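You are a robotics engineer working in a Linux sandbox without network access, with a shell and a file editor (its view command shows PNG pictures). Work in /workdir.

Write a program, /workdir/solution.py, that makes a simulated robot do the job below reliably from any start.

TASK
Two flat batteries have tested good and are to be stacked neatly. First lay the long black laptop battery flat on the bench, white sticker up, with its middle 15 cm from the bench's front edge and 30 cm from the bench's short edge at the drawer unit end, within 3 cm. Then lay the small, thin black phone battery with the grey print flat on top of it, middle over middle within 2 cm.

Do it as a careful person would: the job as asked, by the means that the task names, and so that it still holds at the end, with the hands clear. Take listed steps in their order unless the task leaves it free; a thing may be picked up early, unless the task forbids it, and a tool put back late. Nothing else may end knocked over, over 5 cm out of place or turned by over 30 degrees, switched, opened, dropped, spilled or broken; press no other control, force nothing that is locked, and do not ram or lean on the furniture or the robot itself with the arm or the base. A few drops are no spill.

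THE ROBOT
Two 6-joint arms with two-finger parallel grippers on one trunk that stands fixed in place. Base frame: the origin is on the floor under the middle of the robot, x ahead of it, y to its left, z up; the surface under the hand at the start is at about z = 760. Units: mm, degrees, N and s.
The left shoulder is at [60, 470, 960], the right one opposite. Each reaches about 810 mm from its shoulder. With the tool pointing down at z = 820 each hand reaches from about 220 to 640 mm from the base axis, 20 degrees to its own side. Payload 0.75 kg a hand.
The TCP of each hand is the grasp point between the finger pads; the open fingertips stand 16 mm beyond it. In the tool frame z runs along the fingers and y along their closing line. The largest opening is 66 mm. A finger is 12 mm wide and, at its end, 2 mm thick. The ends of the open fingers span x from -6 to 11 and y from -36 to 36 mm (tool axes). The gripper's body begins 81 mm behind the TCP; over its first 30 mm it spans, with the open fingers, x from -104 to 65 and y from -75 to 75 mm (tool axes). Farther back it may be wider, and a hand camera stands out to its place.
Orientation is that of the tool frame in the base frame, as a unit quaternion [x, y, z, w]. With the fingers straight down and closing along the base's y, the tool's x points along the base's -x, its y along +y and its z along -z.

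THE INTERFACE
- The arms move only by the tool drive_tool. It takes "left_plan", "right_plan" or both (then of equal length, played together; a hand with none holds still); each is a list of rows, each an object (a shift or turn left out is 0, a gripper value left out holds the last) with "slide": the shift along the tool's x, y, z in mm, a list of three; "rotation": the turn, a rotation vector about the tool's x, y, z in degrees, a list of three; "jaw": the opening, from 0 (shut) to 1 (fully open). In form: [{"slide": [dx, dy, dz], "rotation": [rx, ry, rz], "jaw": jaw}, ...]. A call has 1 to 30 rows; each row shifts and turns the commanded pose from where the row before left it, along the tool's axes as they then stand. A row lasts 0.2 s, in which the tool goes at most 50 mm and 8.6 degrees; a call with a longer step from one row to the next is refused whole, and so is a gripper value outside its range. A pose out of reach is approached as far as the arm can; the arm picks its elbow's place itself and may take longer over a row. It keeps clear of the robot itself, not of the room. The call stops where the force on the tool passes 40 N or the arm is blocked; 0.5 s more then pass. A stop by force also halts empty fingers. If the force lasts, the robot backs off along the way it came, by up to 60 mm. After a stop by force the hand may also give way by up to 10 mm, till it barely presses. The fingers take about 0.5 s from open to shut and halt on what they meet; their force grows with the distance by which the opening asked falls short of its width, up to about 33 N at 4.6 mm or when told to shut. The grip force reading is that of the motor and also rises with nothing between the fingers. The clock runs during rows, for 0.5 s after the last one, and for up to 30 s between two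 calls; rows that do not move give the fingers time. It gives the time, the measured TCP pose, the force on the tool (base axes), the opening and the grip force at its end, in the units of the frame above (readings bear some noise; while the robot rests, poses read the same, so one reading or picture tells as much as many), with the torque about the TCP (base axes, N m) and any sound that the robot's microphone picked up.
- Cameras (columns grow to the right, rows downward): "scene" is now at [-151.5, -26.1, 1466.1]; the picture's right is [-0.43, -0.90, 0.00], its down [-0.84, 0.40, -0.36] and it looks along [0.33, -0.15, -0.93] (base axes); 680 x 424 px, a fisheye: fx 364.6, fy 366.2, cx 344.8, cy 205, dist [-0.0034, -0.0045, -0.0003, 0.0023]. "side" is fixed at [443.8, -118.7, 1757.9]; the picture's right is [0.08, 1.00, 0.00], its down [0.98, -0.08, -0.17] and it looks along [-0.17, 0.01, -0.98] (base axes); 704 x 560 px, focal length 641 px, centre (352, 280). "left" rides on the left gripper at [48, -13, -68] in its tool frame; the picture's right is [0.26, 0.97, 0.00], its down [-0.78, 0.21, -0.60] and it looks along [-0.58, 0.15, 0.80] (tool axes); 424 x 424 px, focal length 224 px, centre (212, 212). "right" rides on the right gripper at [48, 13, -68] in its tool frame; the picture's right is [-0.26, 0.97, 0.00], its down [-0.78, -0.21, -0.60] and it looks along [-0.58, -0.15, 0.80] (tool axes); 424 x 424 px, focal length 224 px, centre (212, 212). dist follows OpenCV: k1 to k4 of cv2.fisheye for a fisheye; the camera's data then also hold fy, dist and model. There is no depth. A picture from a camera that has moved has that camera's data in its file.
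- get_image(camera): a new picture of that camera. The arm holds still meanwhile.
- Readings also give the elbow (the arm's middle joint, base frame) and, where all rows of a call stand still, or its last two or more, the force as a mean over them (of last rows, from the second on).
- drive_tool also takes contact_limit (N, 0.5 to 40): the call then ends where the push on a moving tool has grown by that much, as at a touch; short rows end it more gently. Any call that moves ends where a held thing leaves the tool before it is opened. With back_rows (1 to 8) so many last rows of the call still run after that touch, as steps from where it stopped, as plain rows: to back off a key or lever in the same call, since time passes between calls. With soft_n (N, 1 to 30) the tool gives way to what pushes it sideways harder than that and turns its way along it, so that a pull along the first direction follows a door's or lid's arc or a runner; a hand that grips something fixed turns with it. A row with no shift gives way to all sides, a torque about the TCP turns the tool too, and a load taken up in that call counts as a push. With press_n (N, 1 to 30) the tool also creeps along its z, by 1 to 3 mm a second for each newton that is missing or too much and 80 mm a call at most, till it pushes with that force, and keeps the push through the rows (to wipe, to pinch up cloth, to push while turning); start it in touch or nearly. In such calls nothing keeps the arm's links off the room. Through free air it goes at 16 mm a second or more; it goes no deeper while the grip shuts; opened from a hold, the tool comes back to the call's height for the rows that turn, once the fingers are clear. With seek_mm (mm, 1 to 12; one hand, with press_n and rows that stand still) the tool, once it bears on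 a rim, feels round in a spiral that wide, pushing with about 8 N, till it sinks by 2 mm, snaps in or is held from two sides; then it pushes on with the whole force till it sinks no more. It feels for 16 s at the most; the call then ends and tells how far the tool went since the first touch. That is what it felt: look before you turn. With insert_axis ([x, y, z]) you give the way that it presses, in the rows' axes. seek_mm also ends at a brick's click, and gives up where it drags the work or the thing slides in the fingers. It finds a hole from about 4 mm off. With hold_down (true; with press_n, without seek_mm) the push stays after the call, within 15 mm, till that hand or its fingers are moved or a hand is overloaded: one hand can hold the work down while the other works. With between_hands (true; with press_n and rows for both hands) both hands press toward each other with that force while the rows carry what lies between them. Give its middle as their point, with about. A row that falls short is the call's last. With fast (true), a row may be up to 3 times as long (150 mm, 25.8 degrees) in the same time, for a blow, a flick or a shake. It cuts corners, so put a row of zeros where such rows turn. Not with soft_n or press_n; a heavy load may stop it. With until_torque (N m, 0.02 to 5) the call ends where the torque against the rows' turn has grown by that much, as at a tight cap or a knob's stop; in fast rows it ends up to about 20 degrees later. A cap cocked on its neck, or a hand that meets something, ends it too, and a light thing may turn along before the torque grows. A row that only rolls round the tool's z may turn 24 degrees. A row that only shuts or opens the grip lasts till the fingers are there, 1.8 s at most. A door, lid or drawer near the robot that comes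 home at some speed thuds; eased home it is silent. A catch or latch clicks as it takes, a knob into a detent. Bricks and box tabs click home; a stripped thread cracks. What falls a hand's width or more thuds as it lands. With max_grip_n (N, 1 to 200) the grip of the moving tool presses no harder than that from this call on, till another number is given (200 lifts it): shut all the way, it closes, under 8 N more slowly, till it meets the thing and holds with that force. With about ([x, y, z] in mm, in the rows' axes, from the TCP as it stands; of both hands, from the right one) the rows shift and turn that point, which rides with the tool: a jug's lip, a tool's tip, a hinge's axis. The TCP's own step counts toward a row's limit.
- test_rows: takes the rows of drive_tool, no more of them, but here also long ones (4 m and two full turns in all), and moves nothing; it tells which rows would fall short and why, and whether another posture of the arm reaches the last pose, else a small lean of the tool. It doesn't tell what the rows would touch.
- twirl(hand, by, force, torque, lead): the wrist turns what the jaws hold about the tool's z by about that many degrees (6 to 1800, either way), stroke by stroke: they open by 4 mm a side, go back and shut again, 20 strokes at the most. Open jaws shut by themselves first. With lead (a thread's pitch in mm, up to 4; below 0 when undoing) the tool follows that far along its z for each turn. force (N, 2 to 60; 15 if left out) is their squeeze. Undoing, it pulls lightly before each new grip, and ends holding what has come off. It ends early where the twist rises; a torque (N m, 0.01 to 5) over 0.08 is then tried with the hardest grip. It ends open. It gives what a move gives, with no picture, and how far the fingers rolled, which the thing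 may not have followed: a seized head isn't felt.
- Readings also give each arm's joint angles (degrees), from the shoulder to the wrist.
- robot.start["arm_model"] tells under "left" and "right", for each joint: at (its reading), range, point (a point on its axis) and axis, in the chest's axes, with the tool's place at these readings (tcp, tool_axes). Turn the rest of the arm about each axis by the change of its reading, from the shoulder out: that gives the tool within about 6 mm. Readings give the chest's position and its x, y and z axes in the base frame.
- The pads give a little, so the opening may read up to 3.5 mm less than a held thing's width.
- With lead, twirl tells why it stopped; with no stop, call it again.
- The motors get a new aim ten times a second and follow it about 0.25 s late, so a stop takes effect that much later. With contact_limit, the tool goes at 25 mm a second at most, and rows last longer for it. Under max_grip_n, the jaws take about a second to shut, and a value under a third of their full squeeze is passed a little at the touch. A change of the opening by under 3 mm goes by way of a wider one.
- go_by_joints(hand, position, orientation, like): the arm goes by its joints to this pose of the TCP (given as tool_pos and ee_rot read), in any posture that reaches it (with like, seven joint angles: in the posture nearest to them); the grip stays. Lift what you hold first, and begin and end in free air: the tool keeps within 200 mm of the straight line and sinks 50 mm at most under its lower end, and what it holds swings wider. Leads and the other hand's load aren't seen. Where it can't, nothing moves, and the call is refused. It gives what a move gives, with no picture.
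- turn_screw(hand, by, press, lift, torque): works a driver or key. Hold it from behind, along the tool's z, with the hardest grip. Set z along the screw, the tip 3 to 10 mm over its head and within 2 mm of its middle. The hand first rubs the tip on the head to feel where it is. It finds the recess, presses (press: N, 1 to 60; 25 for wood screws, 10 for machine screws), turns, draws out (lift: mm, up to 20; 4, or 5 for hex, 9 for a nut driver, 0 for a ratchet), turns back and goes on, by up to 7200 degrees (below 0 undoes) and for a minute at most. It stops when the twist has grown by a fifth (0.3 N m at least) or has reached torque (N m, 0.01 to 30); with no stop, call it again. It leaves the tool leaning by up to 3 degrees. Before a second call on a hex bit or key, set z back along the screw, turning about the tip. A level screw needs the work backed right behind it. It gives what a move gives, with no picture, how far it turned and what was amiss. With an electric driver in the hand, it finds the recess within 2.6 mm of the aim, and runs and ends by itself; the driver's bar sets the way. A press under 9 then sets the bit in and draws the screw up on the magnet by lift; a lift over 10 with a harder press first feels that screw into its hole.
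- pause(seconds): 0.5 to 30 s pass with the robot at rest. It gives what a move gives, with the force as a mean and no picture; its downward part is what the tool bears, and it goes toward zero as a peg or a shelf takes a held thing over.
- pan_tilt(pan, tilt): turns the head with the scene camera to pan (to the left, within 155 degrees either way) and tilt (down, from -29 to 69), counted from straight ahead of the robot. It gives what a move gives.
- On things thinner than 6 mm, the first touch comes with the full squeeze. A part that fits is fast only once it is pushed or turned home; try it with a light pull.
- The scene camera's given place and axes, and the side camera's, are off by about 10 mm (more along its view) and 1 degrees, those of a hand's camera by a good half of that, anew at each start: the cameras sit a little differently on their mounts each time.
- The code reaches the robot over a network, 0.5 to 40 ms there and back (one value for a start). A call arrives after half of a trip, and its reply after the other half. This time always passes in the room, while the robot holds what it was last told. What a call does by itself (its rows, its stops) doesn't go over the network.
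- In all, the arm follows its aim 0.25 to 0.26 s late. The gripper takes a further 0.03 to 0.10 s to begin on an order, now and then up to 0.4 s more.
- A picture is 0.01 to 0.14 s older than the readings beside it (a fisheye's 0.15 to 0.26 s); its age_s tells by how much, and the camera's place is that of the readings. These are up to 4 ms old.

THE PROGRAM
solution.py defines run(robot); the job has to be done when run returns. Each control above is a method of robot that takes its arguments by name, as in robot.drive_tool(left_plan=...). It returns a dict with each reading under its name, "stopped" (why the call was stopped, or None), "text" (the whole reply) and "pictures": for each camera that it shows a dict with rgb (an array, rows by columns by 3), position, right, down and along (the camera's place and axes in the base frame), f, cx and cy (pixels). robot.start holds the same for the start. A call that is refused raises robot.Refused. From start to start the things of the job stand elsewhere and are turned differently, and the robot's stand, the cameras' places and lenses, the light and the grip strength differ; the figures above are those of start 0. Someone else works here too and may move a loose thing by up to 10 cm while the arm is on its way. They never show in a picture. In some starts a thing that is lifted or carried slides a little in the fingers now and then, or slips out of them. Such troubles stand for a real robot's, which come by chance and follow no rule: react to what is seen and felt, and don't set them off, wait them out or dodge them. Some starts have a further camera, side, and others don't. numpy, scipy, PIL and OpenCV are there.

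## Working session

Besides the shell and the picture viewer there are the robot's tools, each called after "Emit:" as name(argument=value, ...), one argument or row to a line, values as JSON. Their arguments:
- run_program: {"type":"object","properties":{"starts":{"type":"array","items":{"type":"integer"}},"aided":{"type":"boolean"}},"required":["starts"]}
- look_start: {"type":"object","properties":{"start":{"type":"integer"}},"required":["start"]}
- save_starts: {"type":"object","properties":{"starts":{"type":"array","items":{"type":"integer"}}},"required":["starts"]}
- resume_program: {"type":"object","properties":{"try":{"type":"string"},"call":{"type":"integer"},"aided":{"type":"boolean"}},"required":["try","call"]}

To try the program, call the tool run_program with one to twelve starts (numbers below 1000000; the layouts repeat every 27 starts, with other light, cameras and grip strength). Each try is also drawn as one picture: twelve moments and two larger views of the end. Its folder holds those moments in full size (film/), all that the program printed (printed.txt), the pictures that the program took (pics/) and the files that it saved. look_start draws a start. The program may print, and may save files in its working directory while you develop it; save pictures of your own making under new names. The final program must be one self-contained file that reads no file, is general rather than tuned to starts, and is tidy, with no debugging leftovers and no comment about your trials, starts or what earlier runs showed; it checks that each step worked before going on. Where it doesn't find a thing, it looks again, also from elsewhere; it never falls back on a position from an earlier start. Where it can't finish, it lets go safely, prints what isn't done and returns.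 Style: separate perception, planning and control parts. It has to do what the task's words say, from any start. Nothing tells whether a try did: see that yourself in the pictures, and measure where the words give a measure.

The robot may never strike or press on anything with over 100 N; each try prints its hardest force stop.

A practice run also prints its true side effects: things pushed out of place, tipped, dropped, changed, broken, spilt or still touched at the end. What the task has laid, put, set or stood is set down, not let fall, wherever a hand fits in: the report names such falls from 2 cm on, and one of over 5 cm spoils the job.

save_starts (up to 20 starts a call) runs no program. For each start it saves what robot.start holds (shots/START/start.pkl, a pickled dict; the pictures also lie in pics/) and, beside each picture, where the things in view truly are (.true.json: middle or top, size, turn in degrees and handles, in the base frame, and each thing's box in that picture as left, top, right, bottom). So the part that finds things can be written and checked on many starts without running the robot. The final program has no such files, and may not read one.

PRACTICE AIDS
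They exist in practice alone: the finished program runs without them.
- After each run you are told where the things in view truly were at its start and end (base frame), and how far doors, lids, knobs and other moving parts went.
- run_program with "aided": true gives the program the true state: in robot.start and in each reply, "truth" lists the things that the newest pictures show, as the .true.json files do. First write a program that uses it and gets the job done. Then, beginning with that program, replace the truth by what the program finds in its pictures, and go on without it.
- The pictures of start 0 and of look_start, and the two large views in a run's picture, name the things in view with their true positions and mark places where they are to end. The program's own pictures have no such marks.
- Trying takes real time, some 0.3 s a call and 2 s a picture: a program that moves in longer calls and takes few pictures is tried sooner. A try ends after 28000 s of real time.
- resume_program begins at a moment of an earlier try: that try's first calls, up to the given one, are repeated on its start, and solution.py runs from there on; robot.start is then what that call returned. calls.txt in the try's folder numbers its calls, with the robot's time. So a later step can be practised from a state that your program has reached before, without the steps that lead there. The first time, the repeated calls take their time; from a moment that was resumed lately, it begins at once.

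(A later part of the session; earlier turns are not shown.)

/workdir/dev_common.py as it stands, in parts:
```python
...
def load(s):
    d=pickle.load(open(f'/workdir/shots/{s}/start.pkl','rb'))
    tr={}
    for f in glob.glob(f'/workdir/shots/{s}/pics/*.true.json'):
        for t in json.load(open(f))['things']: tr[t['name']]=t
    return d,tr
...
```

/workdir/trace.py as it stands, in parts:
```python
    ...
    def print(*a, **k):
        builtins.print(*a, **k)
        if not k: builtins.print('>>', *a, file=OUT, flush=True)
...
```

```bash
cd /workdir; cat src/g_job.py
```

```text
# ======================================== The job =========================================

class Job:
    """Measures the scene, does the next thing that is missing, and measures again."""
    ROUNDS, DEAD_ENDS = 40, 4  # how often it measures and acts at most, and how often it may find no grip
    LIFT, DRAG = 15.0, 4.0  # how high a battery is carried, and how high when it cannot be balanced

    def __init__(self, robot):
        self.robot = robot
        self.arms = {side: Arm(robot, side) for side in ("left", "right")}
        self.models = {side: arm.model for side, arm in self.arms.items()}
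        self.poses = {}  # where the batteries were last known to be
        self.bench = None
        self.lookouts = None
        self.search_order = [self.head_views, self.hand_views]
        self.failed_surveys = 0
        self.failed_grips = []
        self.dead_ends = 0
        self.phone_fell = False

    def rest(self, but=None):
        for arm in self.arms.values():
            if arm is not but:
                arm.rest()

    # ---- Looking ----

    def head_views(self):
        """Views of the bench, each with the middle and the radius of the patch that it covers."""
        self.rest()
        for pan, tilt in ((-5, 50), (20, 45), (-30, 45)):
            self.robot.pan_tilt(pan=pan, tilt=tilt)
            self.robot.pause(seconds=0.5)
            yield View(self.robot.get_image(camera="scene")["pictures"]["scene"]), (450, 0), 380

    def hand_views(self):
        for arm in self.arms.values():
            self.rest(but=arm)
            for pose in sweep_lookouts(arm.model):
                arm.travel(pose)
                yield arm.look(), (pose.p + turn(arm.model.azimuth(pose.p)).apply([70, 0, 0]))[:2], 260

    def search(self, *batteries):
        """Look round until these batteries have been seen, with the head and the hands first in turn."""
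        missing = list(batteries)
        views = itertools.chain(*(source() for source in self.search_order))
        self.search_order.reverse()
        for view, middle, radius in views:
            for battery in list(missing):
                sighting = search_print(view, battery, np.r_[middle, BENCH_Z + battery.size[2]], radius)
                if sighting:
                    self.poses[battery] = sighting.pose.levelled()
                    view = view.hiding_battery(battery, sighting.pose)
                    missing.remove(battery)
            if not missing:
                return
        raise Setback(f"the {' and the '.join(battery.name for battery in missing)} could not be found")

    def survey(self):
        """Measure the bench's corner and both batteries with the right hand's camera."""
        if len(self.poses) < 2:
            self.search(PHONE, LAPTOP)
        arm = self.arms["right"]
        self.rest(but=arm)
        self.lookouts = self.lookouts or survey_lookouts(arm.model, self.poses[LAPTOP], self.failed_surveys)
        views, tips = [], []
        for pose in self.lookouts:
            arm.travel(pose)
            views.append(arm.look())
            tips.append(arm.pose.p)
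        bench, seen = measure_scene(views, tips, self.poses)
        self.poses.update(seen)
        if bench is None or PHONE not in seen:
            self.lookouts = None
            self.failed_surveys += 1
        if LAPTOP not in seen:
            self.search(LAPTOP)
        if bench is None:
            raise Setback("the laptop battery and the bench's edges were not all seen")
        self.bench = bench
        if PHONE not in seen:
            self.account_for_phone()

    def account_for_phone(self):
        """A phone battery that the survey missed lies far off, or leans too steeply to be read."""
        if self.phone_fell and self.gap() < 20:
            self.poses[PHONE] = against_edge(self.poses[LAPTOP], self.poses[PHONE])
            return
        self.search(PHONE)
        if self.gap() < 30:
            raise Setback("the phone battery was not seen well enough to be measured")

    # ---- Judging ----

    def gap(self):
        return gap_between(LAPTOP, self.poses[LAPTOP], PHONE, self.poses[PHONE])

    def phone_on_top(self):
        return self.gap() < 0 and self.poses[PHONE].p[2] > self.poses[LAPTOP].p[2]

    def stacked(self):
        return self.phone_on_top() and flat_distance(self.poses[PHONE].p, self.poses[LAPTOP].p) < 11

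    def laptop_in_place(self):
        miss = flat_distance(self.poses[LAPTOP].p, laptop_target(self.bench).p)
        return miss < (21 if self.phone_on_top() else 16)

    def report(self, measured):
        if not measured:
            print("Not done, or not confirmed: the batteries and the bench could not be measured.")
        elif not self.laptop_in_place():
            print("Not done: the laptop battery is not at its place, so the stack is not made there.")
        elif not self.stacked():
            print("Not done: the laptop battery is at its place, but the phone battery is not on its middle.")
        else:
            front, side, _ = self.bench.inv().apply(self.poses[LAPTOP].p)
            off = flat_distance(self.poses[PHONE].p, self.poses[LAPTOP].p)
            print(f"Done: the laptop battery lies {front:.0f} mm from the front edge and {side:.0f} mm "
                  f"from the short edge, with the phone battery {off:.0f} mm off its middle.")

    # ---- Acting ----

    @contextlib.contextmanager
    def handling(self, battery, place, grip=None):
        """A hand that can take the battery to place. Whatever happens, it ends empty and clear."""
        grip = grip or choose_grip(self.models, battery, self.poses, place, self.bench, self.failed_grips)
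        self.rest(but=self.arms[grip.side])
        hand = Handling(self.arms[grip.side], battery, grip, self.poses)
        try:
            yield hand
        except Setback:
            if hand.load is None:
                self.failed_grips.append((battery, grip.side, grip.width(battery)))
            raise
        finally:
            if battery is PHONE:
                self.phone_fell = hand.load is not None
            hand.let_go()

    def transfer(self, battery, place, grip=None, clearance=LIFT):
        surveyed = self.poses[battery]
        with self.handling(battery, place, grip) as hand:
            hand.pick()
            # The readings are off by about as much at the place as they were at the pick.
            offset = self.poses[battery].p - surveyed.p
            place = place.shifted(offset if np.linalg.norm(offset) < 20 else offset * UP)
            hand.carry([hand.grip.laid(place)], self.DRAG if hand.grip.back else clearance)

    def stack(self):
        with self.handling(PHONE, on_top_of(self.poses[LAPTOP])) as hand:
            skew = hand.preview_stack()
            hand.pick()
            route = stacking_route(hand.arm.model, hand.grip, self.poses[LAPTOP], self.poses[PHONE])
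            hand.carry(route, self.LIFT, skew)

    def part_batteries(self):
        self.transfer(LAPTOP, parted_place(self.poses[LAPTOP], self.poses[PHONE]), clearance=self.DRAG)

    def fetch_phone(self):
        self.transfer(PHONE, *plan_fetch(self.models, self.poses[LAPTOP], self.poses[PHONE], self.bench))

    def next_step(self):
        """Do the first thing that is missing, or clear what is in its way."""
        laptop, phone = self.poses[LAPTOP], self.poses[PHONE]
        place = laptop_place(self.bench, phone)
        if self.gap() < 6 and not self.phone_on_top():
            return self.part_batteries()
        try:
            if self.laptop_in_place():
                self.stack()
            elif place is None or self.gap() < 15:
                self.transfer(PHONE, aside_place(self.bench, laptop, phone))
            else:
                self.transfer(LAPTOP, place)
        except NoGrip as trouble:
            if 0 < self.gap() < 25:
                self.part_batteries()
            elif trouble.battery is PHONE and not self.phone_on_top():
                self.fetch_phone()
            else:
                raise

    def attempt(self, step):
        """Run a step; a setback is told and ends that step only. Returns whether it ran through."""
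        try:
            step()
        except (Setback, self.robot.Refused) as setback:
            print(f"Setback: {setback}.")
            self.dead_ends += isinstance(setback, NoGrip)
            return False
        return True

    def run(self):
        for arm in self.arms.values():
            self.attempt(arm.calibrate)
        for rounds_left in reversed(range(self.ROUNDS)):
            measured = self.attempt(self.survey)
            done = measured and self.laptop_in_place() and self.stacked()
            if done or not rounds_left or self.dead_ends == self.DEAD_ENDS:
                break
            if measured:
                self.attempt(self.next_step)
        for arm in self.arms.values():
            self.attempt(arm.rest)
        self.report(measured)


def run(robot):
    Job(robot).run()
```

```bash
cd /workdir; cat src/f_arm.py
```

```text
# ======================================== Control =========================================

class Arm:
    """One arm, moved by feedback on its readings. Its poses are those of the fingertips.

    The hand truly stands some degrees off its readings. skew is the rotation from the read
    attitude to the true one, as last seen from a battery that lies level.
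    """
    SLACK = np.array([0.1, 0.8, 0.0, 0.35, 0.0, 0.15, 0.0])  # how far friction holds each joint back

    def __init__(self, robot, side):
        self.robot, self.side = robot, side
        self.reading = robot.start
        self.model = ArmModel(robot.start, side)
        self.skew = Rotation.identity()
        self.lag = np.zeros(7)
        self.mount = self.read_tool.inv() * camera_pose(robot.start["pictures"][side])

    @property
    def read_tool(self):
        return Pose(np.array(self.reading[self.side + "_tool_pos"], float),
                    Rotation.from_quat(self.reading[self.side + "_ee_rot"]))

    @property
    def pose(self):
        tool = self.read_tool
        return Pose(tool.apply(TIP), self.skew * tool.r)

    @property
    def joints(self):
        return np.array(self.reading[self.side + "_joint angles"], float)

    @property
    def opening(self):
        return self.reading[self.side + "_width"]

    def look(self):
        picture = self.robot.get_image(camera=self.side)["pictures"][self.side]
        tool = self.pose.shifted(-self.pose.r.apply(TIP))
        return hide_fingers(View(picture, tool * self.mount), tool, self.opening)

    def level_by(self, seen):
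        """Take a battery just seen as level; returns its pose under the corrected attitude."""
        in_hand = self.pose.inv() * seen
        skew = (seen.levelled().r * seen.r.inv() * self.skew).as_rotvec(degrees=True)
        self.skew = Rotation.from_rotvec(skew / max(1, np.linalg.norm(skew) / 12), degrees=True)
        return self.pose * in_hand

    def _drive(self, rows):
        """Play rows; returns whether they all ran."""
        for first in range(0, len(rows), 30):
            self.reading = self.robot.drive_tool(**{self.side + "_plan": rows[first:first + 30]})
            if self.reading["stopped"]:
                return False
        return True

    def set_jaws(self, opening):
        """Open or shut, once more if a stop halted the fingers."""
        rows = [{"jaw": opening / FULL_OPENING}, {}]
        return self._drive(rows) or self._drive(rows)

    def _as_read(self, goal):
        """The goal in terms of the readings, leaning the hand further if it is out of reach."""
        read = Pose(goal.p, self.skew.inv() * goal.r)
        outward = turn(self.model.azimuth(goal.p)).apply([0, -1, 0])
        for _ in range(10):
            if self.model.spare_reach(read) < 10:
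                read = Pose(read.p, Rotation.from_rotvec(outward, degrees=True) * read.r)
        return read

    def reaches(self, goal):
        """Whether the fingertips get to goal with the gripper's body staying above them."""
        read = self._as_read(goal)
        return self.model.spare_reach(read) > 5 and (self.skew * read.r).apply(HAND_BULK)[:, 2].min() > 0

    def move(self, goal, step=10.0):
        """One move from the read pose to goal, with the slack of reversing joints taken up first."""
        tool, before, goal = self.read_tool, self.joints, self._as_read(goal)
        start = Pose(tool.apply(TIP), tool.r)
        jacobian = self.model.jacobian(before, start.p)
        wanted = np.linalg.pinv(jacobian) @ np.r_[goal.p - start.p, (goal.r * start.r.inv()).as_rotvec(True)]
        take_up = (np.sign(wanted) * self.SLACK - self.lag) * (abs(wanted) > 0.25)
        shift, spin = np.split(jacobian @ take_up, 2)
        taken_up = Pose(start.p + shift, Rotation.from_rotvec(spin, degrees=True) * start.r)
        path = [start] + self.model.path(start, goal, step, 7.0)
        rows = [self._row(a, b) for a, b in [(start, taken_up), *zip(path, path[1:])]]
        ran = self._drive(rows + [{}])
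        moved = self.joints - before
        self.lag = np.where(abs(moved) > 0.4, np.sign(moved) * self.SLACK,
                            np.clip(self.lag + take_up + wanted - moved, -self.SLACK, self.SLACK))
        return ran

    @staticmethod
    def _row(start, end):
        change = start.inv() * end
        return {"slide": (change.apply(-TIP) + TIP).tolist(), "rotation": change.r.as_rotvec(True).tolist()}

    def settle(self, goal, tolerance=2.0, tries=4):
        """Move until the readings are near goal; heights, which the arm holds worst, count half."""
        for _ in range(tries):
            self.move(goal)
            if np.linalg.norm((goal.p - self.pose.p) * [1, 1, 0.5]) < tolerance:
                return

    def glide(self, goal, step):
        """A move through free air. The joints' friction may stop it; then it goes on more slowly."""
        ran = any(self.move(goal, step / slower) for slower in (1, 2, 3))
        if not ran and np.linalg.norm(goal.p - self.pose.p) > 40:
            raise Setback(f"the {self.side} arm was stopped on its way")

    def travel(self, goal):
        """A long move, which keeps well above the bench between its ends."""
        safe = BENCH_Z + 130
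        if self.pose.p[2] < safe - 20:
            self.glide(self.pose.at_height(safe), 20)
        self.skew = Rotation.identity()
        self.glide(goal.at_height(max(goal.p[2], safe)), 35)
        if goal.p[2] < safe:
            self.glide(goal, 20)

    def rest(self):
        if np.linalg.norm(rest_pose(self.model).p - self.pose.p) > 50:
            self.travel(rest_pose(self.model))

    def presses_down(self):
        """Whether the hand is pushed up by more than the joints' friction can explain."""
        return self.reading[self.side + "_force"][2] > 10

    def lower_until_touch(self, goal, overshoot):
        """Sink toward goal in short steps until the hand bears lightly or is overshoot below it."""
        stalls = 0
        for _ in range(25):
            z = self.pose.p[2]
            if z < goal.p[2] - overshoot or stalls >= (2 if z < goal.p[2] + 7 else 4):
                break
            step = np.clip((z - goal.p[2]) / 2, 3, 8)
            if not self.move(goal.at_height(z - step)) or self.presses_down():
                break
            stalls = stalls + 1 if z - self.pose.p[2] < 1.0 else 0
        for _ in range(4):
            if self.presses_down():
                self._drive([self._row(self.pose, self.pose.shifted(1.5 * UP)), {}])

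    def calibrate(self):
        """Find the camera's mount from the fingers' outline against the wall."""
        for heading, lean in ((0, 70), (-25, 70), (25, 70), (0, 95)):
            self.travel(rest_pose(self.model, heading, lean))
            outlines = []
            for opening in (43.0, FULL_OPENING):
                self.set_jaws(opening)
                outlines.append(FingerOutline(self.look(), self.opening))
            mount, share = calibrate_mount(outlines, self.mount)
            if share > 0.8:
                self.mount = mount
                return
        print(f"The {self.side} camera's mount could not be checked; its given place is used.")


class Handling:
    """One hand picks one battery up, carries it low over the bench and sets it down."""

    def __init__(self, arm, battery, grip, poses):
        self.arm, self.battery, self.grip = arm, battery, grip
        self.poses = poses  # where the batteries were last known to be; kept up to date
        self.load = None    # the battery's pose in the hand, from the pick until it is set down

    def observe(self, battery):
        """Look at a battery that should lie near where it was last known to be."""
        view = self.arm.look()
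        if battery is LAPTOP:
            view = view.hiding_battery(PHONE, self.poses[PHONE])
        sighting = track_print(view, battery, self.poses[battery].levelled(), 50, close_up=True)
        if not sighting:
            raise Setback(f"the {battery.name} was not where it had been seen")
        self.poses[battery] = self.arm.level_by(sighting.pose)
        return self.poses[battery]

    def preview_stack(self):
        """See the laptop battery as the hand will stand to lay the other on it; returns the skew there."""
        def hand(height):
            return self.grip.hand(PHONE, self.grip.laid(on_top_of(self.poses[LAPTOP])), height)

        expected = self.poses[LAPTOP]
        self.arm.travel(hand(80))
        self.observe(LAPTOP)
        self.arm.settle(hand(35), 4)
        if flat_distance(self.observe(LAPTOP).p, expected.p) > 35:
            raise Setback("the laptop battery has been moved")
        return self.arm.skew

    def misalignment(self, goal):
        """How far the hand is off its line of descent; under 1 the fingers will pass the battery."""
        heading, _, roll = attitude_angles(self.arm.pose.r)
        along, across, _ = turn(-heading).apply(self.arm.pose.p - goal.p)
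        play = (self.grip.opening(self.battery) - self.grip.span(self.battery)) / 2
        twist = wrap(heading - attitude_angles(goal.r)[0])
        return max(abs(across) / min(0.7 * play, 4), abs(along) / 7, abs(twist) / 4, abs(roll) / 3)

    def approach(self):
        """Bring the fingers down round the battery, looking again before each stage."""
        arm, battery = self.arm, self.battery
        planned = before = self.poses[battery]
        stages = [70, 38, battery.size[2] + 10]
        stalls = 0  # descents in a row that brought the hand no lower, as when it rests on the bench
        arm.travel(self.grip.hand(battery, planned, 100))
        for _ in range(18):
            pose = self.observe(battery)
            if flat_distance(pose.p, planned.p) > 45:
                raise Setback(f"the {battery.name} has been moved")
            goal = self.grip.hand(battery, pose)
            if not arm.reaches(goal):
                raise NoGrip(battery)
            height = arm.pose.p[2] - goal.p[2]
            off = self.misalignment(self.grip.hand(battery, pose, height))
            steady, before = flat_distance(pose.p, before.p) < 3 + height / 10, pose
            if height < (min(2.0 + stalls, 5.0) if battery is PHONE else 7.0) and off < 1.5:
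                return
            if height < stages[2] + 8 and steady and off < 1:
                level = arm.pose.p[2]
                if battery is PHONE:
                    arm.lower_until_touch(goal, 2.0)
                else:
                    arm.settle(goal.shifted(3 * UP), 1.5)
                stalls = stalls + 1 if arm.pose.p[2] > level - 1 else 0
                continue
            if height < battery.size[2] + 3:
                arm.settle(arm.pose.at_height(goal.p[2] + stages[2]), 3)
            stage = 0 if off > 12 or height > 85 else 1 if off > 5 or height > 50 else 2
            arm.settle(self.grip.hand(battery, pose, stages[stage]), (4, 3, 1.5)[stage])
        raise Setback(f"the fingers did not get round the {battery.name}")

    def holds(self):
        return self.grip.width(self.battery) - 5 < self.arm.opening < self.grip.span(self.battery) + 5

    def check_hold(self):
        self.poses[self.battery] = (self.arm.pose * self.load).levelled()
        if not self.holds():
            raise Setback(f"the {self.battery.name} slipped out of the fingers")

    def look_at_load(self):
        sighting = track_print(self.arm.look(), self.battery, self.arm.pose * self.load, 25, close_up=True)
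        if sighting:
            self.load = self.arm.pose.inv() * sighting.pose

    def pick(self):
        self.arm.set_jaws(self.grip.opening(self.battery))
        self.approach()
        load = self.arm.pose.inv() * self.poses[self.battery]
        self.arm.set_jaws(0)
        if not self.holds():
            self.arm.set_jaws(FULL_OPENING)
            raise Setback(f"the fingers did not close on the {self.battery.name}")
        self.load = Pose(load.p * [1, 0, 1], load.r)

    def hand_for(self, pose):
        """Where the hand must be for the battery to have this pose, within the leans it can take."""
        heading, lean, roll = attitude_angles((pose * self.load.inv()).r)
        rotation = attitude(heading, np.clip(lean, -10, 40), np.clip(roll, -8, 8))
        return Pose(pose.p - rotation.apply(self.load.p), rotation)

    def carry(self, route, clearance, skew=None):
        """Lift the battery just clear of both ends of its route, take it along and set it down."""
        arm, start, place = self.arm, self.poses[self.battery], route[-1]
        height = max(start.p[2], place.p[2]) + clearance
        arm.settle(arm.pose.shifted((height - start.p[2]) * UP), 2.5, 6)
        self.check_hold()
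        arm.skew = skew or arm.skew
        for station in route:
            over = self.hand_for(station.at_height(height))
            for waypoint in arm.model.path(arm.pose, over, 30, 15):
                arm.settle(waypoint.at_height(over.p[2]), 4, 3)
                self.check_hold()
        self.look_at_load()
        arm.settle(self.hand_for(place.at_height(height)), 2.5)
        self.check_hold()
        arm.lower_until_touch(self.hand_for(place), 12)
        self.check_hold()
        self.load = None
        arm.set_jaws(self.grip.opening(self.battery))

    def let_go(self):
        """Set down whatever is still held, and rise clear with open fingers."""
        arm = self.arm
        if self.load is not None:
            arm.set_jaws(0)
            if arm.opening > 3:
                arm.lower_until_touch(arm.pose.at_height(BENCH_Z + 5), 15)
                arm.set_jaws(min(arm.opening + 22, FULL_OPENING))
        if arm.pose.p[2] < BENCH_Z + 60:
            arm.settle(arm.pose.shifted(45 * UP), 8, 3)
        arm.set_jaws(FULL_OPENING)
```

```bash
cd /workdir; sed -n 1,60p runs/024_start3017/out.txt | cut -c1-230; sed -n 110,140p runs/024_start3017/calls.txt | cut -c1-250; cat trace.py
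```

```text
#5 calibrate_mount [ 41.5 -16.8 -63.8] 0.95 
#10 calibrate_mount [ 48.2  10.  -67.1] 1.00 
#21 measure_scene [([ 197.8 -157.9  760. ] y-46.0 t0.0), {laptop: ([521.3 -57.5 776. ] y-133.7 t0.0), phone : ([688.8  83.2 765. ] y-178.0 t0.0)}] uv [152.5 302.5  16. ] T[522.0, -47.0, 768.0] y-133 t0 T[688.0, 98.0, 762.0] y-177 
#21 measure_scene uverr [-0.1 -3.7] [16s]
>> Setback: no hand can grip the phone battery as it lies and take it to its place.
#29 measure_scene [([ 196.9 -156.5  760. ] y-46.0 t0.0), {laptop: ([520.4 -56.1 776. ] y-133.7 t0.0), phone : ([687.8  85.1 765. ] y-177.9 t0.0)}] uv [152.5 302.5  16. ] T[522.0, -47.0, 768.0] y-133 t0 T[688.0, 98.0, 762.0] y-177 
#29 measure_scene uverr [-0.1 -3.7] [10s]
#29 plan_fetch Grip(side='left', heading=180, lean=38, twist=0, back=16, slant=-25) spare 10 from ([687.8  85.1 765. ] y-177.9 t0.0) to ([628.1 121.7 765. ] y-177.9 t0.0) 
#34 observe phone  ([687.5  97.8 763.7] y-176.5 t0.0) s0.98 tip-top [-52.5 -39.  100.8] hand [153.8  37.9  -0.3] skew [-0.4  0.3 -0. ] T[688.0, 98.0, 762.0] y-177 t0 
#35 move    l at [646.5  94.4 829.9] err [ 0.  -0.9 -1.7] F [-23.0, 15.8, 3.0] w 66.0 g 0.1 [5s]
#36 observe phone  ([687.3  97.5 763.4] y-176.5 t0.0) s0.98 tip-top [-36.7 -18.   66.5] hand [154.7  38.   -0.1] skew [-0.4  0.3 -0. ] T[688.0, 98.0, 762.0] y-177 t0 
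#37 move    l at [671.6  95.6 798.6] err [ 0.3 -0.9 -0.8] F [-28.9, 20.0, 2.7] w 66.0 g 0.1 
#38 observe phone  ([687.4  97.3 763. ] y-176.4 t0.0) s0.99 tip-top [-14.1  -7.3  35.6] hand [155.1  38.   -0.1] skew [-0.3  0.5  0. ] T[688.0, 98.0, 762.0] y-177 t0 
#39 move    l at [671.   97.  776.1] err [-0.4  0.7  0.1] F [-1.3, -0.3, 6.2] w 66.0 g 0.1 
#40 observe phone  ([687.5  97.2 763.4] y-176.3 t0.0) s0.98 tip-top [-15.2  -6.3  12.7] hand [154.8  37.4   0.2] skew [-0.3  0.5  0. ] T[688.0, 98.0, 762.0] y-177 t0 
#41 move    l at [671.4  96.  768.1] err [-0.2 -0.2 -0.6] F [7.5, -5.8, 4.2] w 66.0 g 0.1 
#42 move    l at [672.9  96.4 765.8] err [1.4 0.2 1.1] F [-29.8, 20.4, 5.5] w 66.0 g 0.1 
#43 move    l at [672.   97.5 762.6] err [ 0.4  1.3 -0.2] F [13.9, -8.4, 6.7] w 65.8 g 0.0 
#44 move    l at [672.1  97.1 762.7] err [0.6 0.9 3.1] F [-21.1, 14.5, 8.5] w 65.8 g 0.0 
#45 move    l at [673.3  95.  762.8] err [ 1.8 -1.3  3.1] F [-29.1, 20.3, 8.7] w 66.0 g 0.1 
#45 lower_until_touch err [ 1.8 -1.3  1.5] [8s]
#46 observe phone  ([687.6  97.1 763.5] y-176.4 t0.0) s0.97 tip-top [-12.5  -7.2  -0.7] hand [154.9  38.1  -0.1] skew [-0.3  0.5  0. ] T[688.0, 98.0, 762.0] y-177 t0 
#47 set_jaws l 0 -> 42.1 at [673.8  94.8 762.8] 
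#48 move    l at [673.6  95.  762.8] err [-0.2  0.1 -4. ] F [-2.1, 2.5, -2.1] w 42.1 g 21.8 
#49 move    l at [652.9 108.3 762.9] err [-1.6 -1.2 -3.9] F [25.2, -17.7, -5.8] w 42.1 g 21.8 
#50 move    l at [633.8 124.9 762.6] err [-1.7  0.8 -4.1] F [20.8, -16.3, -7.3] w 42.1 g 21.6 
#51 move    l at [615.6 139.6 762.8] err [-0.8  1.1 -4. ] F [21.0, -13.8, -8.8] w 42.1 g 21.9 
#52 look_at_load load [-21.2  -1.   15. ] [-177.8   37.3   -0.8] s0.97 at ([639.1 128.6 763.8] y154.8 t0.6) T[639.0, 130.0, 763.0] y155 t1 
#53 move    l at [608.9 129.  795.8] err [ 6.9 -3.7 29.2] F [-11.5, 11.3, 3.9] w 42.1 g 21.4 [5s]
#54 move    l at [602.1 133.2 767.1] err [0.2 0.5 0.6] F [-16.0, 12.7, 5.2] w 42.1 g 22.0 
#55 move    l at [601.9 133.2 764.5] err [-0.1  0.5  0.4] F [-15.2, 13.7, 6.3] w 42.1 g 21.9 
#56 move    l at [603.9 132.5 764.4] err [ 1.9 -0.2  2.9] F [-12.5, 11.6, 8.0] w 42.1 g 21.5 
#57 move    l at [603.9 131.5 764.4] err [ 1.9 -1.2  3. ] F [-13.5, 11.5, 8.9] w 42.1 g 21.8 
#57 lower_until_touch err [ 1.9 -1.2  1.8] [7s]
#58 set_jaws l 66.0 -> 65.8 at [603.9 130.5 764.8] 
#59 move    l at [600.6 132.5 793.3] err [ -3.3   2.  -16.4] F [10.3, -6.7, -9.1] w 66.0 g 0.2 
#60 move    l at [603.3 129.2 810.9] err [-0.6 -1.3  1.1] F [16.9, -15.1, -8.0] w 66.0 g 0.2 
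#61 set_jaws l 66.0 -> 66.0 at [603.3 129.2 811.2] 
#71 measure_scene [([ 194.6 -159.   760. ] y-46.0 t0.0), {laptop: ([520.  -56.8 776. ] y-133.8 t0.0), phone : ([628.8 119.5 765. ] y-179.4 t0.0)}] uv [152.5 305.   16. ] T[522.0, -47.0, 768.0] y-133 t0 T[629.0, 133.0, 762.0] y-178
#71 measure_scene uverr [-0.1 -1.2] [11s]
#71 choose_grip Grip(side='left', heading=180, lean=38, twist=270, back=0, slant=0.0) spare 43 36 place ([520.  -56.8 781. ] y-133.8 t0.0) 
#75 observe laptop ([519.3 -50.3 774.5] y-132.2 t0.0) s0.98 tip-top [-26.9  -6.4  84.9] hand [88.  38.5 -1.3] skew [-1.4  0.7 -0. ] T[522.0, -47.0, 768.0] y-133 t0 
#76 move    l at [518.9 -51.1 811.3] err [-0.3 -0.8 -1.2] F [-17.8, 23.3, 2.9] w 66.0 g 0.0 
#77 observe laptop ([519.8 -49.5 774.8] y-132.2 t0.0) s0.98 tip-top [ 0.4 -1.8 36.5] hand [90.  38.4  0.1] skew [-1.5  0.2 -0. ] T[522.0, -47.0, 768.0] y-133 t0 
#78 set_jaws l 65.0 -> 66.0 at [517.9 -51.7 811. ] 
#82 observe phone  ([630.  132.9 764.9] y-178.0 t0.0) s0.99 tip-top [-46.8 -12.9 110.4] hand [178.9  38.2  -1.1] skew [-0.5  0.4 -0. ] T[629.0, 133.0, 762.0] y-178 t0 
#83 move    l at [605.4 132.8 831.1] err [ 0.3  0.8 -1.8] F [-17.8, 15.2, 2.8] w 66.0 g 0.1 [4s]
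#84 observe phone  ([629.8 132.6 764.8] y-178.2 t0.0) s0.99 tip-top [-24.5   1.   66.3] hand [180.1  38.1  -0.2] skew [-0.5  0.5 -0. ] T[629.0, 133.0, 762.0] y-178 t0 
#85 move    l at [629.5 132.4 801.5] err [-0.3 -0.2  0.7] F [-19.2, 14.8, 4.5] w 66.0 g 0.0 
#86 observe phone  ([629.7 132.7 764.8] y-178.1 t0.0) s0.99 tip-top [-0.2 -0.3 36.7] hand [180.2  38.1   0.2] skew [-0.3  0.5 -0. ] T[629.0, 133.0, 762.0] y-178 t0 
#87 move    l at [629.2 133.5 777.2] err [-0.5  0.8 -0.5] F [0.0, 0.4, 5.2] w 66.0 g 0.1 
#88 observe phone  ([629.7 132.5 764.7] y-178.3 t0.0) s0.99 tip-top [-0.4  1.  12.6] hand [179.9  37.5   0.5] skew [-0.3  0.6 -0. ] T[629.0, 133.0, 762.0] y-178 t0 
#89 move    l at [630.7 133.3 771. ] err [1.1 0.8 1. ] F [4.5, -3.1, 5.1] w 66.0 g 0.1 
#90 move    l at [631.2 132.7 767.4] err [1.5 0.2 0.7] F [-10.2, 8.1, 5.4] w 66.0 g 0.0 
#91 move    l at [629.4 132.  764. ] err [-0.3 -0.5 -0.4] F [-7.6, 7.1, 6.3] w 66.0 g 0.0 
#92 move    l at [629.5 132.1 763.9] err [-0.1 -0.4  2.9] F [-18.9, 15.2, 9.9] w 66.0 g 0.6 
#93 move    l at [629.9 132.  763.9] err [ 0.3 -0.4  3. ] F [-16.3, 13.1, 11.5] w 66.0 g 0.3 
#95 lower_until_touch err [ 0.3 -0.4  1.4] [12s]
#96 observe phone  ([629.5 132.3 764.7] y-178.3 t0.0) s0.98 tip-top [ 0.4 -0.3 -0.8] hand [180.2  38.4   0.3] skew [-0.2  0.7  0. ] T[629.0, 133.0, 762.0] y-178 t0 
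#97 set_jaws l 0 -> 41.9 at [630.1 132.1 764. ] 
110 184.8 s get_image
111 193.1 s drive_tool
112 193.1 s get_image
113 194.7 s drive_tool
114 194.7 s get_image
115 196.1 s drive_tool
116 196.1 s get_image
117 197.7 s drive_tool
118 197.7 s get_image
119 215.1 s drive_tool
120 215.2 s get_image
121 216.7 s drive_tool
122 216.8 s get_image
123 218.1 s drive_tool
124 218.2 s get_image
125 219.7 s drive_tool
126 219.7 s get_image
127 234.2 s drive_tool
128 235.1 s drive_tool
129 239.4 s drive_tool
130 240.5 s drive_tool
131 240.6 s get_image
132 243.7 s drive_tool
133 243.7 s get_image
134 245.6 s drive_tool
135 245.6 s get_image
136 247.2 s drive_tool
137 247.3 s get_image
138 248.6 s drive_tool
139 249.7 s drive_tool
140 250.9 s drive_tool

def fmt(v):
    if isinstance(v, Pose): return f"({v.p} y{v.yaw:.1f} t{v.tilt:.1f})"
    if isinstance(v, Battery): return v.name[:6]
    if isinstance(v, Sighting): return f"{fmt(v.pose)} s{v.score:.2f}"
    if isinstance(v, dict): return '{' + ', '.join(f'{fmt(k)}: {fmt(x)}' for k, x in v.items()) + '}'
    if isinstance(v, (tuple, list)): return '[' + ', '.join(map(fmt, v)) + ']'
    if isinstance(v, Rotation): return str(v.as_rotvec(True))
    if isinstance(v, float): return f'{v:.2f}'
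    return str(v)
REC = None
def truth(name):
    for n, k, a in REC.log[::-1]:
        for t in a.get('truth', []) if n == 'get_image' else []:
            if t['name'] == name: return f"T{t['centre']} y{t['yaw']:.0f} t{t.get('tilt')}"
        if n == 'get_image': return ''
def hook(owner, name, show):
    f = owner[name] if isinstance(owner, dict) else getattr(owner, name)
    def g(*a, **k):
        t = time.time(); r = f(*a, **k); s = show(r, *a, **k)
        if s: P(f'#{len(REC.log)} {name}', s, f'[{time.time()-t:.0f}s]' if time.time() - t > 4 else '')
        return r
    owner.__setitem__(name, g) if isinstance(owner, dict) else setattr(owner, name, g)
def rel(h, b):
    a = h.arm; p = h.poses[b]; hd = attitude_angles(a.pose.r); d = turn(-hd[0]).apply(a.pose.p - p.p)
    return f'tip-top {d} hand {hd - [p.yaw, 0, 0]} skew {fmt(a.skew)}'
G = globals()
hook(G, 'calibrate_mount', lambda r, *a: f'{r[0].p} {r[1]:.2f}')
hook(G, 'measure_scene', lambda r, *a: fmt(r) + (f' uv {r[0].inv().apply(r[1][LAPTOP].p)}' if r[0] else '') + f' {truth(LAPTOP.name)} {truth(PHONE.name)}')
def dump_survey(r, V, tips, guesses):
    T = {}
    for x in [REC.start] + [a for n, k, a in REC.log]: T.update({t['name']: t for t in x.get('truth', [])})
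    pickle.dump(dict(views=[dict(rgb=v.rgb.astype(np.uint8), free=v.free, p=v.pose.p, q=v.pose.r.as_quat(), focal=v.focal, centre=v.centre) for v in V], tips=tips, truth=T,
                     guesses={b.name: (g.p, g.yaw) for b, g in guesses.items()}), open(f'surv_{len(REC.log):03d}.pkl', 'wb'))
    if r[0] and 'bench end' in T and LAPTOP.name in T:
        yaw = T['bench end']['yaw'] + 90; C = Pose(np.array(T['bench end']['top']) + turn(yaw).apply([-200, -280, 0]), turn(yaw))
        return f"uverr {(r[0].inv().apply(r[1][LAPTOP].p) - C.inv().apply(T[LAPTOP.name]['centre']))[:2]}"
hook(G, 'measure_scene', dump_survey)
hook(G, 'choose_grip', lambda r, m, b, p, pl, *a: f'{r} spare {m[r.side].spare_reach(r.hand(b, p[b])):.0f} {m[r.side].spare_reach(r.hand(b, r.laid(pl))):.0f} place {fmt(pl)}')
hook(Handling, 'observe', lambda r, h, b: f'{fmt(b)} {fmt(r)} s{LAST[0]:.2f} {rel(h, b)} {truth(b.name)}')
hook(Handling, 'look_at_load', lambda r, h: f'load {h.load.p} {attitude_angles(h.load.inv().r)} s{LAST[0]:.2f} at {fmt(h.arm.pose * h.load)} {truth(h.battery.name)}')
LAST = [0]
hook(G, 'track_print', lambda r, *a, **k: LAST.__setitem__(0, r.score if r else 0))
hook(Arm, 'move', lambda r, a, g, *s: f'   {a.side[0]} at {a.pose.p} err {a.pose.p - g.p} F {a.reading[a.side + "_force"]} w {a.opening} g {a.reading[a.side + "_finger_force"]}' if a.pose.p[2] < 850 else '')
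hook(Arm, 'set_jaws', lambda r, a, o: f'{a.side[0]} {o} -> {a.opening} at {a.pose.p}' if a.pose.p[2] < 900 else '')
hook(Arm, 'lower_until_touch', lambda r, a, g, o: f'err {a.pose.p - g.p}')
def run(robot):
    global REC, print
    import builtins, traceback
    REC = Rec(robot)
    def print(*a, **k):
        builtins.print(*a, **k)
        if not k: builtins.print('>>', *a, file=OUT, flush=True)
    try: Job(REC).run()
    except Exception: P(traceback.format_exc()); raise
    finally:
        import gzip; pickle.dump((REC.start, REC.log), gzip.open('rec.pkl.gz', 'wb', compresslevel=1))
hook(G, 'plan_fetch', lambda r, m, l, p, b: f'{r[1]} spare {m[r[1].side].spare_reach(r[1].hand(PHONE, p)):.0f} from {fmt(p)} to {fmt(r[0])}')
```

```bash
cd /workdir; cat > insp.py <<'E'
import pickle,gzip,sys,numpy as np
s,log=pickle.load(gzip.open(f'runs/{sys.argv[1]}/rec.pkl.gz'))
for i in range(int(sys.argv[2])-1,int(sys.argv[3])):
    n,k,a=log[i]
    print('#',i+1,n)
    for key in ('left_plan','right_plan'):
        if key in k:
            for r in k[key]: print('    ',{kk:np.round(v,1).tolist() for kk,v in r.items()})
    if n=='drive_tool':
        sd='left' if 'left_plan' in k else 'right'
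        print('  ->',a['stopped'],a[sd+'_tool_pos'],a[sd+'_joint angles'],a[sd+'_force'])
        print('  ',a['text'][:300].replace('\n',' | '))
E
python insp.py 024_start3017 47 55; cat runs/024_start3017/printed.txt
```

```text
# 47 drive_tool
     {'jaw': 0.0}
     {}
  -> None [667.0, 97.4, 777.5] [33.8, 68.7, 0.0, 36.7, -13.2, 37.6, 19.9] [-4.4, 5.4, 7.4]
   clock: 255.0 | left_tool_pos: [667.0, 97.4, 777.5] | left_ee_rot: [0.177, 0.927, -0.058, 0.326] | left_force: [-4.4, 5.4, 7.4] | left_mean force: [-11.27, 8.34, 7.53] | left_wrist_torque: [0.2, 0.23, 0.09] | left_width: 42.1 | left_finger_force: 22.4 | left_joint angles: [33.8, 68.7, 0.0, 36.7, -13.2, 37.6, 19.9] | l
# 48 drive_tool
     {'slide': [-16.3, -0.9, -12.4], 'rotation': [0.3, -1.6, -0.2]}
     {'slide': [-2.5, 0.0, -3.1], 'rotation': [-0.0, 0.0, -0.0]}
     {}
  -> None [666.8, 97.5, 777.5] [33.8, 68.7, 0.0, 36.6, -13.3, 37.7, 20.1] [-2.1, 2.5, -2.1]
   clock: 256.1 | left_tool_pos: [666.8, 97.5, 777.5] | left_ee_rot: [0.176, 0.928, -0.057, 0.325] | left_force: [-2.1, 2.5, -2.1] | left_wrist_torque: [-0.33, -0.34, -0.12] | left_width: 42.1 | left_finger_force: 21.8 | left_joint angles: [33.8, 68.7, 0.0, 36.6, -13.3, 37.7, 20.1] | left_elbow: [310.0, 302.0, 1012.9]
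# 49 drive_tool
     {'slide': [2.2, 2.0, 1.6], 'rotation': [-0.1, 0.2, -0.1]}
     {'slide': [5.2, 2.2, -5.8], 'rotation': [0.1, 0.0, 0.1]}
     {'slide': [5.2, 2.2, -5.8], 'rotation': [0.1, 0.0, 0.1]}
     {'slide': [5.2, 2.2, -5.8], 'rotation': [0.1, 0.0, 0.1]}
     {}
  -> None [646.2, 110.9, 777.6] [33.7, 60.8, 0.0, 52.9, -15.7, 29.5, 22.7] [25.2, -17.7, -5.8]
   clock: 257.7 | left_tool_pos: [646.2, 110.9, 777.6] | left_ee_rot: [0.181, 0.927, -0.059, 0.324] | left_force: [25.2, -17.7, -5.8] | left_wrist_torque: [0.2, 0.35, 0.11] | left_width: 42.1 | left_finger_force: 21.8 | left_joint angles: [33.7, 60.8, 0.0, 52.9, -15.7, 29.5, 22.7] | left_elbow: [302.1, 307.9, 1054.0] | 
# 50 drive_tool
     {'slide': [0.0, 0.0, 0.0], 'rotation': [0.0, 0.0, 0.0]}
     {'slide': [5.0, 2.7, -5.6], 'rotation': [0.1, -0.0, 0.1]}
     {'slide': [5.0, 2.7, -5.6], 'rotation': [0.1, -0.0, 0.1]}
     {'slide': [5.0, 2.7, -5.6], 'rotation': [0.1, -0.0, 0.1]}
     {}
  -> None [627.2, 127.5, 777.4] [33.2, 55.2, 0.0, 64.2, -17.0, 24.2, 23.7] [20.8, -16.3, -7.3]
   clock: 259.2 | left_tool_pos: [627.2, 127.5, 777.4] | left_ee_rot: [0.186, 0.927, -0.061, 0.32] | left_force: [20.8, -16.3, -7.3] | left_wrist_torque: [0.33, 0.32, 0.07] | left_width: 42.1 | left_finger_force: 21.6 | left_joint angles: [33.2, 55.2, 0.0, 64.2, -17.0, 24.2, 23.7] | left_elbow: [295.0, 317.0, 1082.1] | 
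# 51 drive_tool
     {'slide': [0.0, 0.0, 0.0], 'rotation': [0.0, 0.0, 0.0]}
     {'slide': [4.8, 2.0, -5.5], 'rotation': [0.1, -0.1, 0.1]}
     {'slide': [4.8, 2.0, -5.5], 'rotation': [0.1, -0.1, 0.1]}
     {'slide': [4.8, 2.0, -5.5], 'rotation': [0.1, -0.1, 0.1]}
     {}
  -> None [609.1, 142.3, 777.6] [32.8, 50.8, 0.0, 73.3, -18.9, 19.6, 25.3] [21.0, -13.8, -8.8]
   clock: 260.8 | left_tool_pos: [609.1, 142.3, 777.6] | left_ee_rot: [0.19, 0.927, -0.062, 0.318] | left_force: [21.0, -13.8, -8.8] | left_wrist_torque: [0.27, 0.38, 0.17] | left_width: 42.1 | left_finger_force: 21.9 | left_joint angles: [32.8, 50.8, 0.0, 73.3, -18.9, 19.6, 25.3] | left_elbow: [287.1, 323.9, 1102.9] | 
# 52 get_image
# 53 drive_tool
     {'slide': [-4.7, -2.4, -1.4], 'rotation': [0.1, -0.4, 0.1]}
     {'slide': [1.3, -3.7, -2.2], 'rotation': [-4.0, 0.0, -5.5]}
     {'slide': [1.6, -3.4, -2.4], 'rotation': [-4.0, -0.0, -5.5]}
     {'slide': [1.8, -3.0, -2.6], 'rotation': [-4.0, -0.0, -5.5]}
     {'slide': [2.0, -2.7, -2.7], 'rotation': [-4.0, -0.1, -5.5]}
     {}
  -> None [601.3, 128.9, 810.3] [39.9, 51.4, 0.0, 65.8, -43.0, 39.1, 73.2] [-11.5, 11.3, 3.9]
   clock: 263.4 | left_tool_pos: [601.3, 128.9, 810.3] | left_ee_rot: [-0.04, 0.939, -0.003, 0.342] | left_force: [-11.5, 11.3, 3.9] | left_wrist_torque: [-0.34, -0.04, -0.23] | left_width: 42.1 | left_finger_force: 21.4 | left_joint angles: [39.9, 51.4, 0.0, 65.8, -43.0, 39.1, 73.2] | left_elbow: [268.0, 296.0, 1100.
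# 54 drive_tool
     {'slide': [0.0, 0.0, 0.0], 'rotation': [0.0, 0.0, -0.0]}
     {'slide': [5.8, 1.2, 4.5], 'rotation': [-0.3, 0.5, 0.2]}
     {'slide': [5.8, 1.2, 4.6], 'rotation': [-0.3, 0.5, 0.2]}
     {'slide': [5.7, 1.1, 4.7], 'rotation': [-0.3, 0.5, 0.2]}
     {'slide': [5.7, 1.1, 4.7], 'rotation': [-0.3, 0.5, 0.2]}
     {}
  -> None [595.1, 132.8, 781.9] [39.9, 54.0, 0.0, 65.7, -42.2, 39.2, 72.8] [-16.0, 12.7, 5.2]
   clock: 265.2 | left_tool_pos: [595.1, 132.8, 781.9] | left_ee_rot: [-0.036, 0.945, 0.009, 0.324] | left_force: [-16.0, 12.7, 5.2] | left_wrist_torque: [0.15, 0.04, 0.08] | left_width: 42.1 | left_finger_force: 22.0 | left_joint angles: [39.9, 54.0, 0.0, 65.7, -42.2, 39.2, 72.8] | left_elbow: [273.0, 292.0, 1088.0] | 
# 55 drive_tool
     {'slide': [0.0, 0.0, 0.0], 'rotation': [0.0, 0.0, 0.0]}
     {'slide': [2.0, -0.5, 2.2], 'rotation': [0.1, 0.0, -0.1]}
     {}
  -> None [594.9, 132.7, 779.3] [39.9, 54.3, 0.0, 65.5, -42.2, 39.1, 72.8] [-15.2, 13.7, 6.3]
   clock: 266.3 | left_tool_pos: [594.9, 132.7, 779.3] | left_ee_rot: [-0.036, 0.946, 0.01, 0.323] | left_force: [-15.2, 13.7, 6.3] | left_wrist_torque: [0.25, 0.16, 0.28] | left_width: 42.1 | left_finger_force: 21.9 | left_joint angles: [39.9, 54.3, 0.0, 65.5, -42.2, 39.1, 72.8] | left_elbow: [273.9, 291.0, 1086.9] | r
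Setback: no hand can grip the phone battery as it lies and take it to its place.
Done: the laptop battery lies 150 mm from the front edge and 298 mm from the short edge, with the phone battery 3 mm off its middle.
```

```bash
cd /workdir; ls; ls shots | tr '\n' ' '; python - <<'E'
import pickle,json,glob
import numpy as np
for s in range(27):
    T={}
    for f in glob.glob(f'shots/{s}/pics/*.true.json'):
        d=json.load(open(f))
        d=d if isinstance(d,list) else d.get('things',d)
        for t in d: T[t['name']]=t
    if s==0: print(list(T)); print(T)
    print(s,[(k[:6],v.get('centre',v.get('top')),round(v['yaw'])) for k,v in T.items() if 'battery' in k or 'bench end' in k])
E
```

```text
al.pkl
data
dev_common.py
drop.py
e1.py
e2.py
e3.py
e4.py
e5.py
e6.py
final_v1.py
final_v2.py
final_v3.py
fing.pkl
fits.pkl
insp.py
lib.py
m1.png
m1013.png
mk.sh
mksurv.py
mont.py
par.sh
pc.py
pics
rec.py
resume.py
runs
shots
show.sh
solution.py
src
src_bak_1
src_v3
start0
t1.py
t10.py
t11.py
t12.py
t13.py
t14.py
t15.py
t16.py
t17.py
t18.py
t19.py
t2.py
t20.py
t21.py
t22.py
t23.py
t23_new.txt
t3.py
t30.py
t31.py
t32.py
t4.py
t40.py
t41.py
t42.py
t5.py
t6.py
t7.py
t8.py
t9.py
trace.py
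viz
xlib.py
0 1 10 11 12 13 14 15 16 17 18 19 2 20 21 22 23 24 25 26 27 28 29 3 30 31 32 33 34 35 36 37 38 39 4 5 6 7 8 9 ['laptop battery', 'bench end', 'phone battery', 'print key', 'second network plug', 'first network plug', 'red test probe', 'blue patch lead', 'label printer', 'black test probe', 'blue memory bundle', 'green memory bundle', 'clear memory tray', 'black test lead', 'cable test key', 'red test lead']
{'laptop battery': {'name': 'laptop battery', 'centre': [469.0, -196.0, 768.0], 'size': [262.0, 37.0, 16.0], 'yaw': -90.0, 'tilt': 0, 'foot_top_z': [760.0, 776.0], 'box': [0, 135, 71, 160]}, 'bench end': {'name': 'bench end', 'top': [400.0, -140.0, 760.0], 'size': [520.0, 380.0], 'yaw': -90.0}, 'phone battery': {'name': 'phone battery', 'centre': [284.0, 92.0, 762.0], 'size': [61.0, 43.0, 5.0], 'yaw': 122.0, 'tilt': 0, 'foot_top_z': [760.0, 765.0], 'box': [219, 74, 266, 118]}, 'print key': {'name': 'print key', 'centre': [617.0, -390.0, 831.0], 'moves': 'slides', 'axis': [0.0, 0.0, -1.0], 'now': -0.0, 'shut_open': [0.0, 2.0]}, 'second network plug': {'name': 'second network plug', 'centre': [417.0, 40.0, 765.0], 'size': [13.0, 9.0, 34.0], 'yaw': -90.0, 'tilt': 90, 'foot_top_z': [760.0, 769.0], 'box': [181, 158, 193, 178]}, 'first network plug': {'name': 'first network plug', 'centre': [417.0, 80.0, 765.0], 'size': [13.0, 9.0, 34.0], 'yaw': -90.0, 'tilt': 90, 'foot_top_z': [760.0, 769.0], 'box': [203, 164, 215, 184]}, 'red test probe': {'name': 'red test probe', 'centre': [569.0, -115.0, 765.0], 'size': [106.0, 12.0, 10.0], 'yaw': -93.0, 'tilt': 0, 'foot_top_z': [760.0, 770.0]}, 'blue patch lead': {'name': 'blue patch lead', 'centre': [477.0, 23.0, 763.0], 'corners': [[500.0, -21.0, 762.0], [468.0, 76.0, 762.0], [434.0, 80.0, 765.0], [481.0, -39.0, 762.0]],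 'top_z': 765.0, 'box': [137, 177, 207, 207]}, 'label printer': {'name': 'label printer', 'centre': [655.0, -362.0, 802.0], 'size': [100.0, 110.0, 84.0], 'yaw': -90.0, 'tilt': 0, 'foot_top_z': [760.0, 844.0]}, 'black test probe': {'name': 'black test probe', 'centre': [595.0, -120.0, 765.0], 'size': [106.0, 12.0, 10.0], 'yaw': -93.0, 'tilt': 0, 'foot_top_z': [760.0, 770.0]}, 'blue memory bundle': {'name': 'blue memory bundle', 'centre': [506.0, 161.0, 785.0], 'size': [134.0, 32.0, 19.0], 'yaw': -114.0, 'tilt': 0, 'foot_top_z': [776.0, 795.0], 'box': [205, 204, 264, 251]}, 'green memory bundle': {'name': 'green memory bundle', 'centre': [520.0, 185.0, 770.0], 'size': [134.0, 32.0, 12.0], 'yaw': -126.0, 'tilt': 0, 'foot_top_z': [764.0, 775.0], 'box': [225, 206, 265, 252]}, 'clear memory tray': {'name': 'clear memory tray', 'centre': [522.0, 183.0, 768.0], 'size': [146.0, 52.0, 16.0], 'yaw': -126.0, 'tilt': 0, 'foot_top_z': [760.0, 776.0], 'box': [222, 201, 269, 256]}, 'black test lead': {'name': 'black test lead', 'centre': [625.0, -62.0, 774.0], 'corners': [[639.0, -113.0, 762.0], [596.0, -7.0, 806.0], [596.0, -7.0, 806.0], [628.0, -120.0, 762.0]], 'top_z': 816.0, 'box': [106, 228, 143, 257]}, 'cable test key': {'name': 'cable test key', 'centre': [562.0, 156.0, 785.0], 'moves': 'slides', 'axis': [0.0, 0.0, -1.0], 'now': -0.0, 'shut_open': [0.0, 2.0], 'box': [220, 244, 227, 250]}, 'red test lead': {'name': 'red test lead', 'centre': [588.0, 104.0, 788.0], 'corners': [[631.0, 2.0, 806.0], [600.0, 226.0, 782.0], [563.0, 223.0, 780.0], [572.0, -60.0, 765.0]], 'top_z': 816.0, 'box': [123, 220, 254, 268]}}
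0 [('laptop', [469.0, -196.0, 768.0], -90), ('bench ', [400.0, -140.0, 760.0], -90), ('phone ', [284.0, 92.0, 762.0], 122)]
1 [('laptop', [488.0, -207.0, 768.0], -90), ('bench ', [400.0, -140.0, 760.0], -90), ('phone ', [294.0, 62.0, 762.0], -171)]
2 [('laptop', [520.0, -159.0, 768.0], -90), ('bench ', [450.0, -90.0, 760.0], -90), ('phone ', [355.0, 133.0, 762.0], -107)]
3 [('laptop', [461.0, -79.0, 768.0], -90), ('bench ', [400.0, -40.0, 760.0], -90), ('phone ', [312.0, 189.0, 762.0], -46)]
4 [('laptop', [557.0, -171.0, 768.0], -135), ('bench ', [537.0, -99.0, 760.0], -135), ('phone ', [629.0, 99.0, 762.0], 76)]
5 [('laptop', [500.0, -203.0, 768.0], -90), ('bench ', [400.0, -140.0, 760.0], -90), ('phone ', [316.0, 91.0, 762.0], -119)]
6 [('laptop', [478.0, -204.0, 768.0], -90), ('bench ', [400.0, -140.0, 760.0], -90), ('phone ', [294.0, 72.0, 762.0], 113)]
7 [('laptop', [566.0, -184.0, 768.0], -135), ('bench ', [537.0, -99.0, 760.0], -135), ('phone ', [614.0, 123.0, 762.0], -30)]
8 [('laptop', [545.0, -194.0, 768.0], -135), ('bench ', [537.0, -99.0, 760.0], -135), ('phone ', [632.0, 132.0, 762.0], -4)]
9 [('laptop', [573.0, -201.0, 768.0], -135), ('bench ', [537.0, -99.0, 760.0], -135), ('phone ', [638.0, 113.0, 762.0], 166)]
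10 [('laptop', [482.0, -198.0, 768.0], -90), ('bench ', [400.0, -140.0, 760.0], -90), ('phone ', [320.0, 55.0, 762.0], -11)]
11 [('laptop', [485.0, -108.0, 768.0], -90), ('bench ', [400.0, -40.0, 760.0], -90), ('phone ', [289.0, 189.0, 762.0], 100)]
12 [('laptop', [477.0, -106.0, 768.0], -90), ('bench ', [400.0, -40.0, 760.0], -90), ('phone ', [283.0, 178.0, 762.0], 38)]
13 [('laptop', [561.0, -188.0, 768.0], -135), ('bench ', [537.0, -99.0, 760.0], -135), ('phone ', [618.0, 139.0, 762.0], -111)]
14 [('laptop', [467.0, -88.0, 768.0], -90), ('bench ', [400.0, -40.0, 760.0], -90), ('phone ', [309.0, 180.0, 762.0], -131)]
15 [('laptop', [483.0, -200.0, 768.0], -90), ('bench ', [400.0, -140.0, 760.0], -90), ('phone ', [292.0, 112.0, 762.0], -83)]
16 [('laptop', [553.0, -192.0, 768.0], -135), ('bench ', [537.0, -99.0, 760.0], -135), ('phone ', [631.0, 165.0, 762.0], 59)]
17 [('laptop', [556.0, -197.0, 768.0], -135), ('bench ', [537.0, -99.0, 760.0], -135), ('phone ', [609.0, 124.0, 762.0], -158)]
18 [('laptop', [461.0, -88.0, 768.0], -90), ('bench ', [400.0, -40.0, 760.0], -90), ('phone ', [309.0, 157.0, 762.0], 73)]
19 [('laptop', [553.0, -181.0, 768.0], -135), ('bench ', [537.0, -99.0, 760.0], -135), ('phone ', [637.0, 114.0, 762.0], 28)]
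20 [('laptop', [552.0, -196.0, 768.0], -135), ('bench ', [537.0, -99.0, 760.0], -135), ('phone ', [612.0, 143.0, 762.0], -178)]
21 [('laptop', [563.0, -174.0, 768.0], -135), ('bench ', [537.0, -99.0, 760.0], -135), ('phone ', [630.0, 110.0, 762.0], 1)]
22 [('laptop', [578.0, -192.0, 768.0], -135), ('bench ', [537.0, -99.0, 760.0], -135), ('phone ', [626.0, 113.0, 762.0], -33)]
23 [('laptop', [576.0, -199.0, 768.0], -135), ('bench ', [537.0, -99.0, 760.0], -135), ('phone ', [632.0, 126.0, 762.0], 41)]
24 [('laptop', [472.0, -189.0, 768.0], -90), ('bench ', [400.0, -140.0, 760.0], -90), ('phone ', [291.0, 114.0, 762.0], 97)]
25 [('laptop', [547.0, -186.0, 768.0], -135), ('bench ', [537.0, -99.0, 760.0], -135), ('phone ', [630.0, 101.0, 762.0], -157)]
26 [('laptop', [569.0, -206.0, 768.0], -135), ('bench ', [537.0, -99.0, 760.0], -135), ('phone ', [608.0, 116.0, 762.0], -80)]
```

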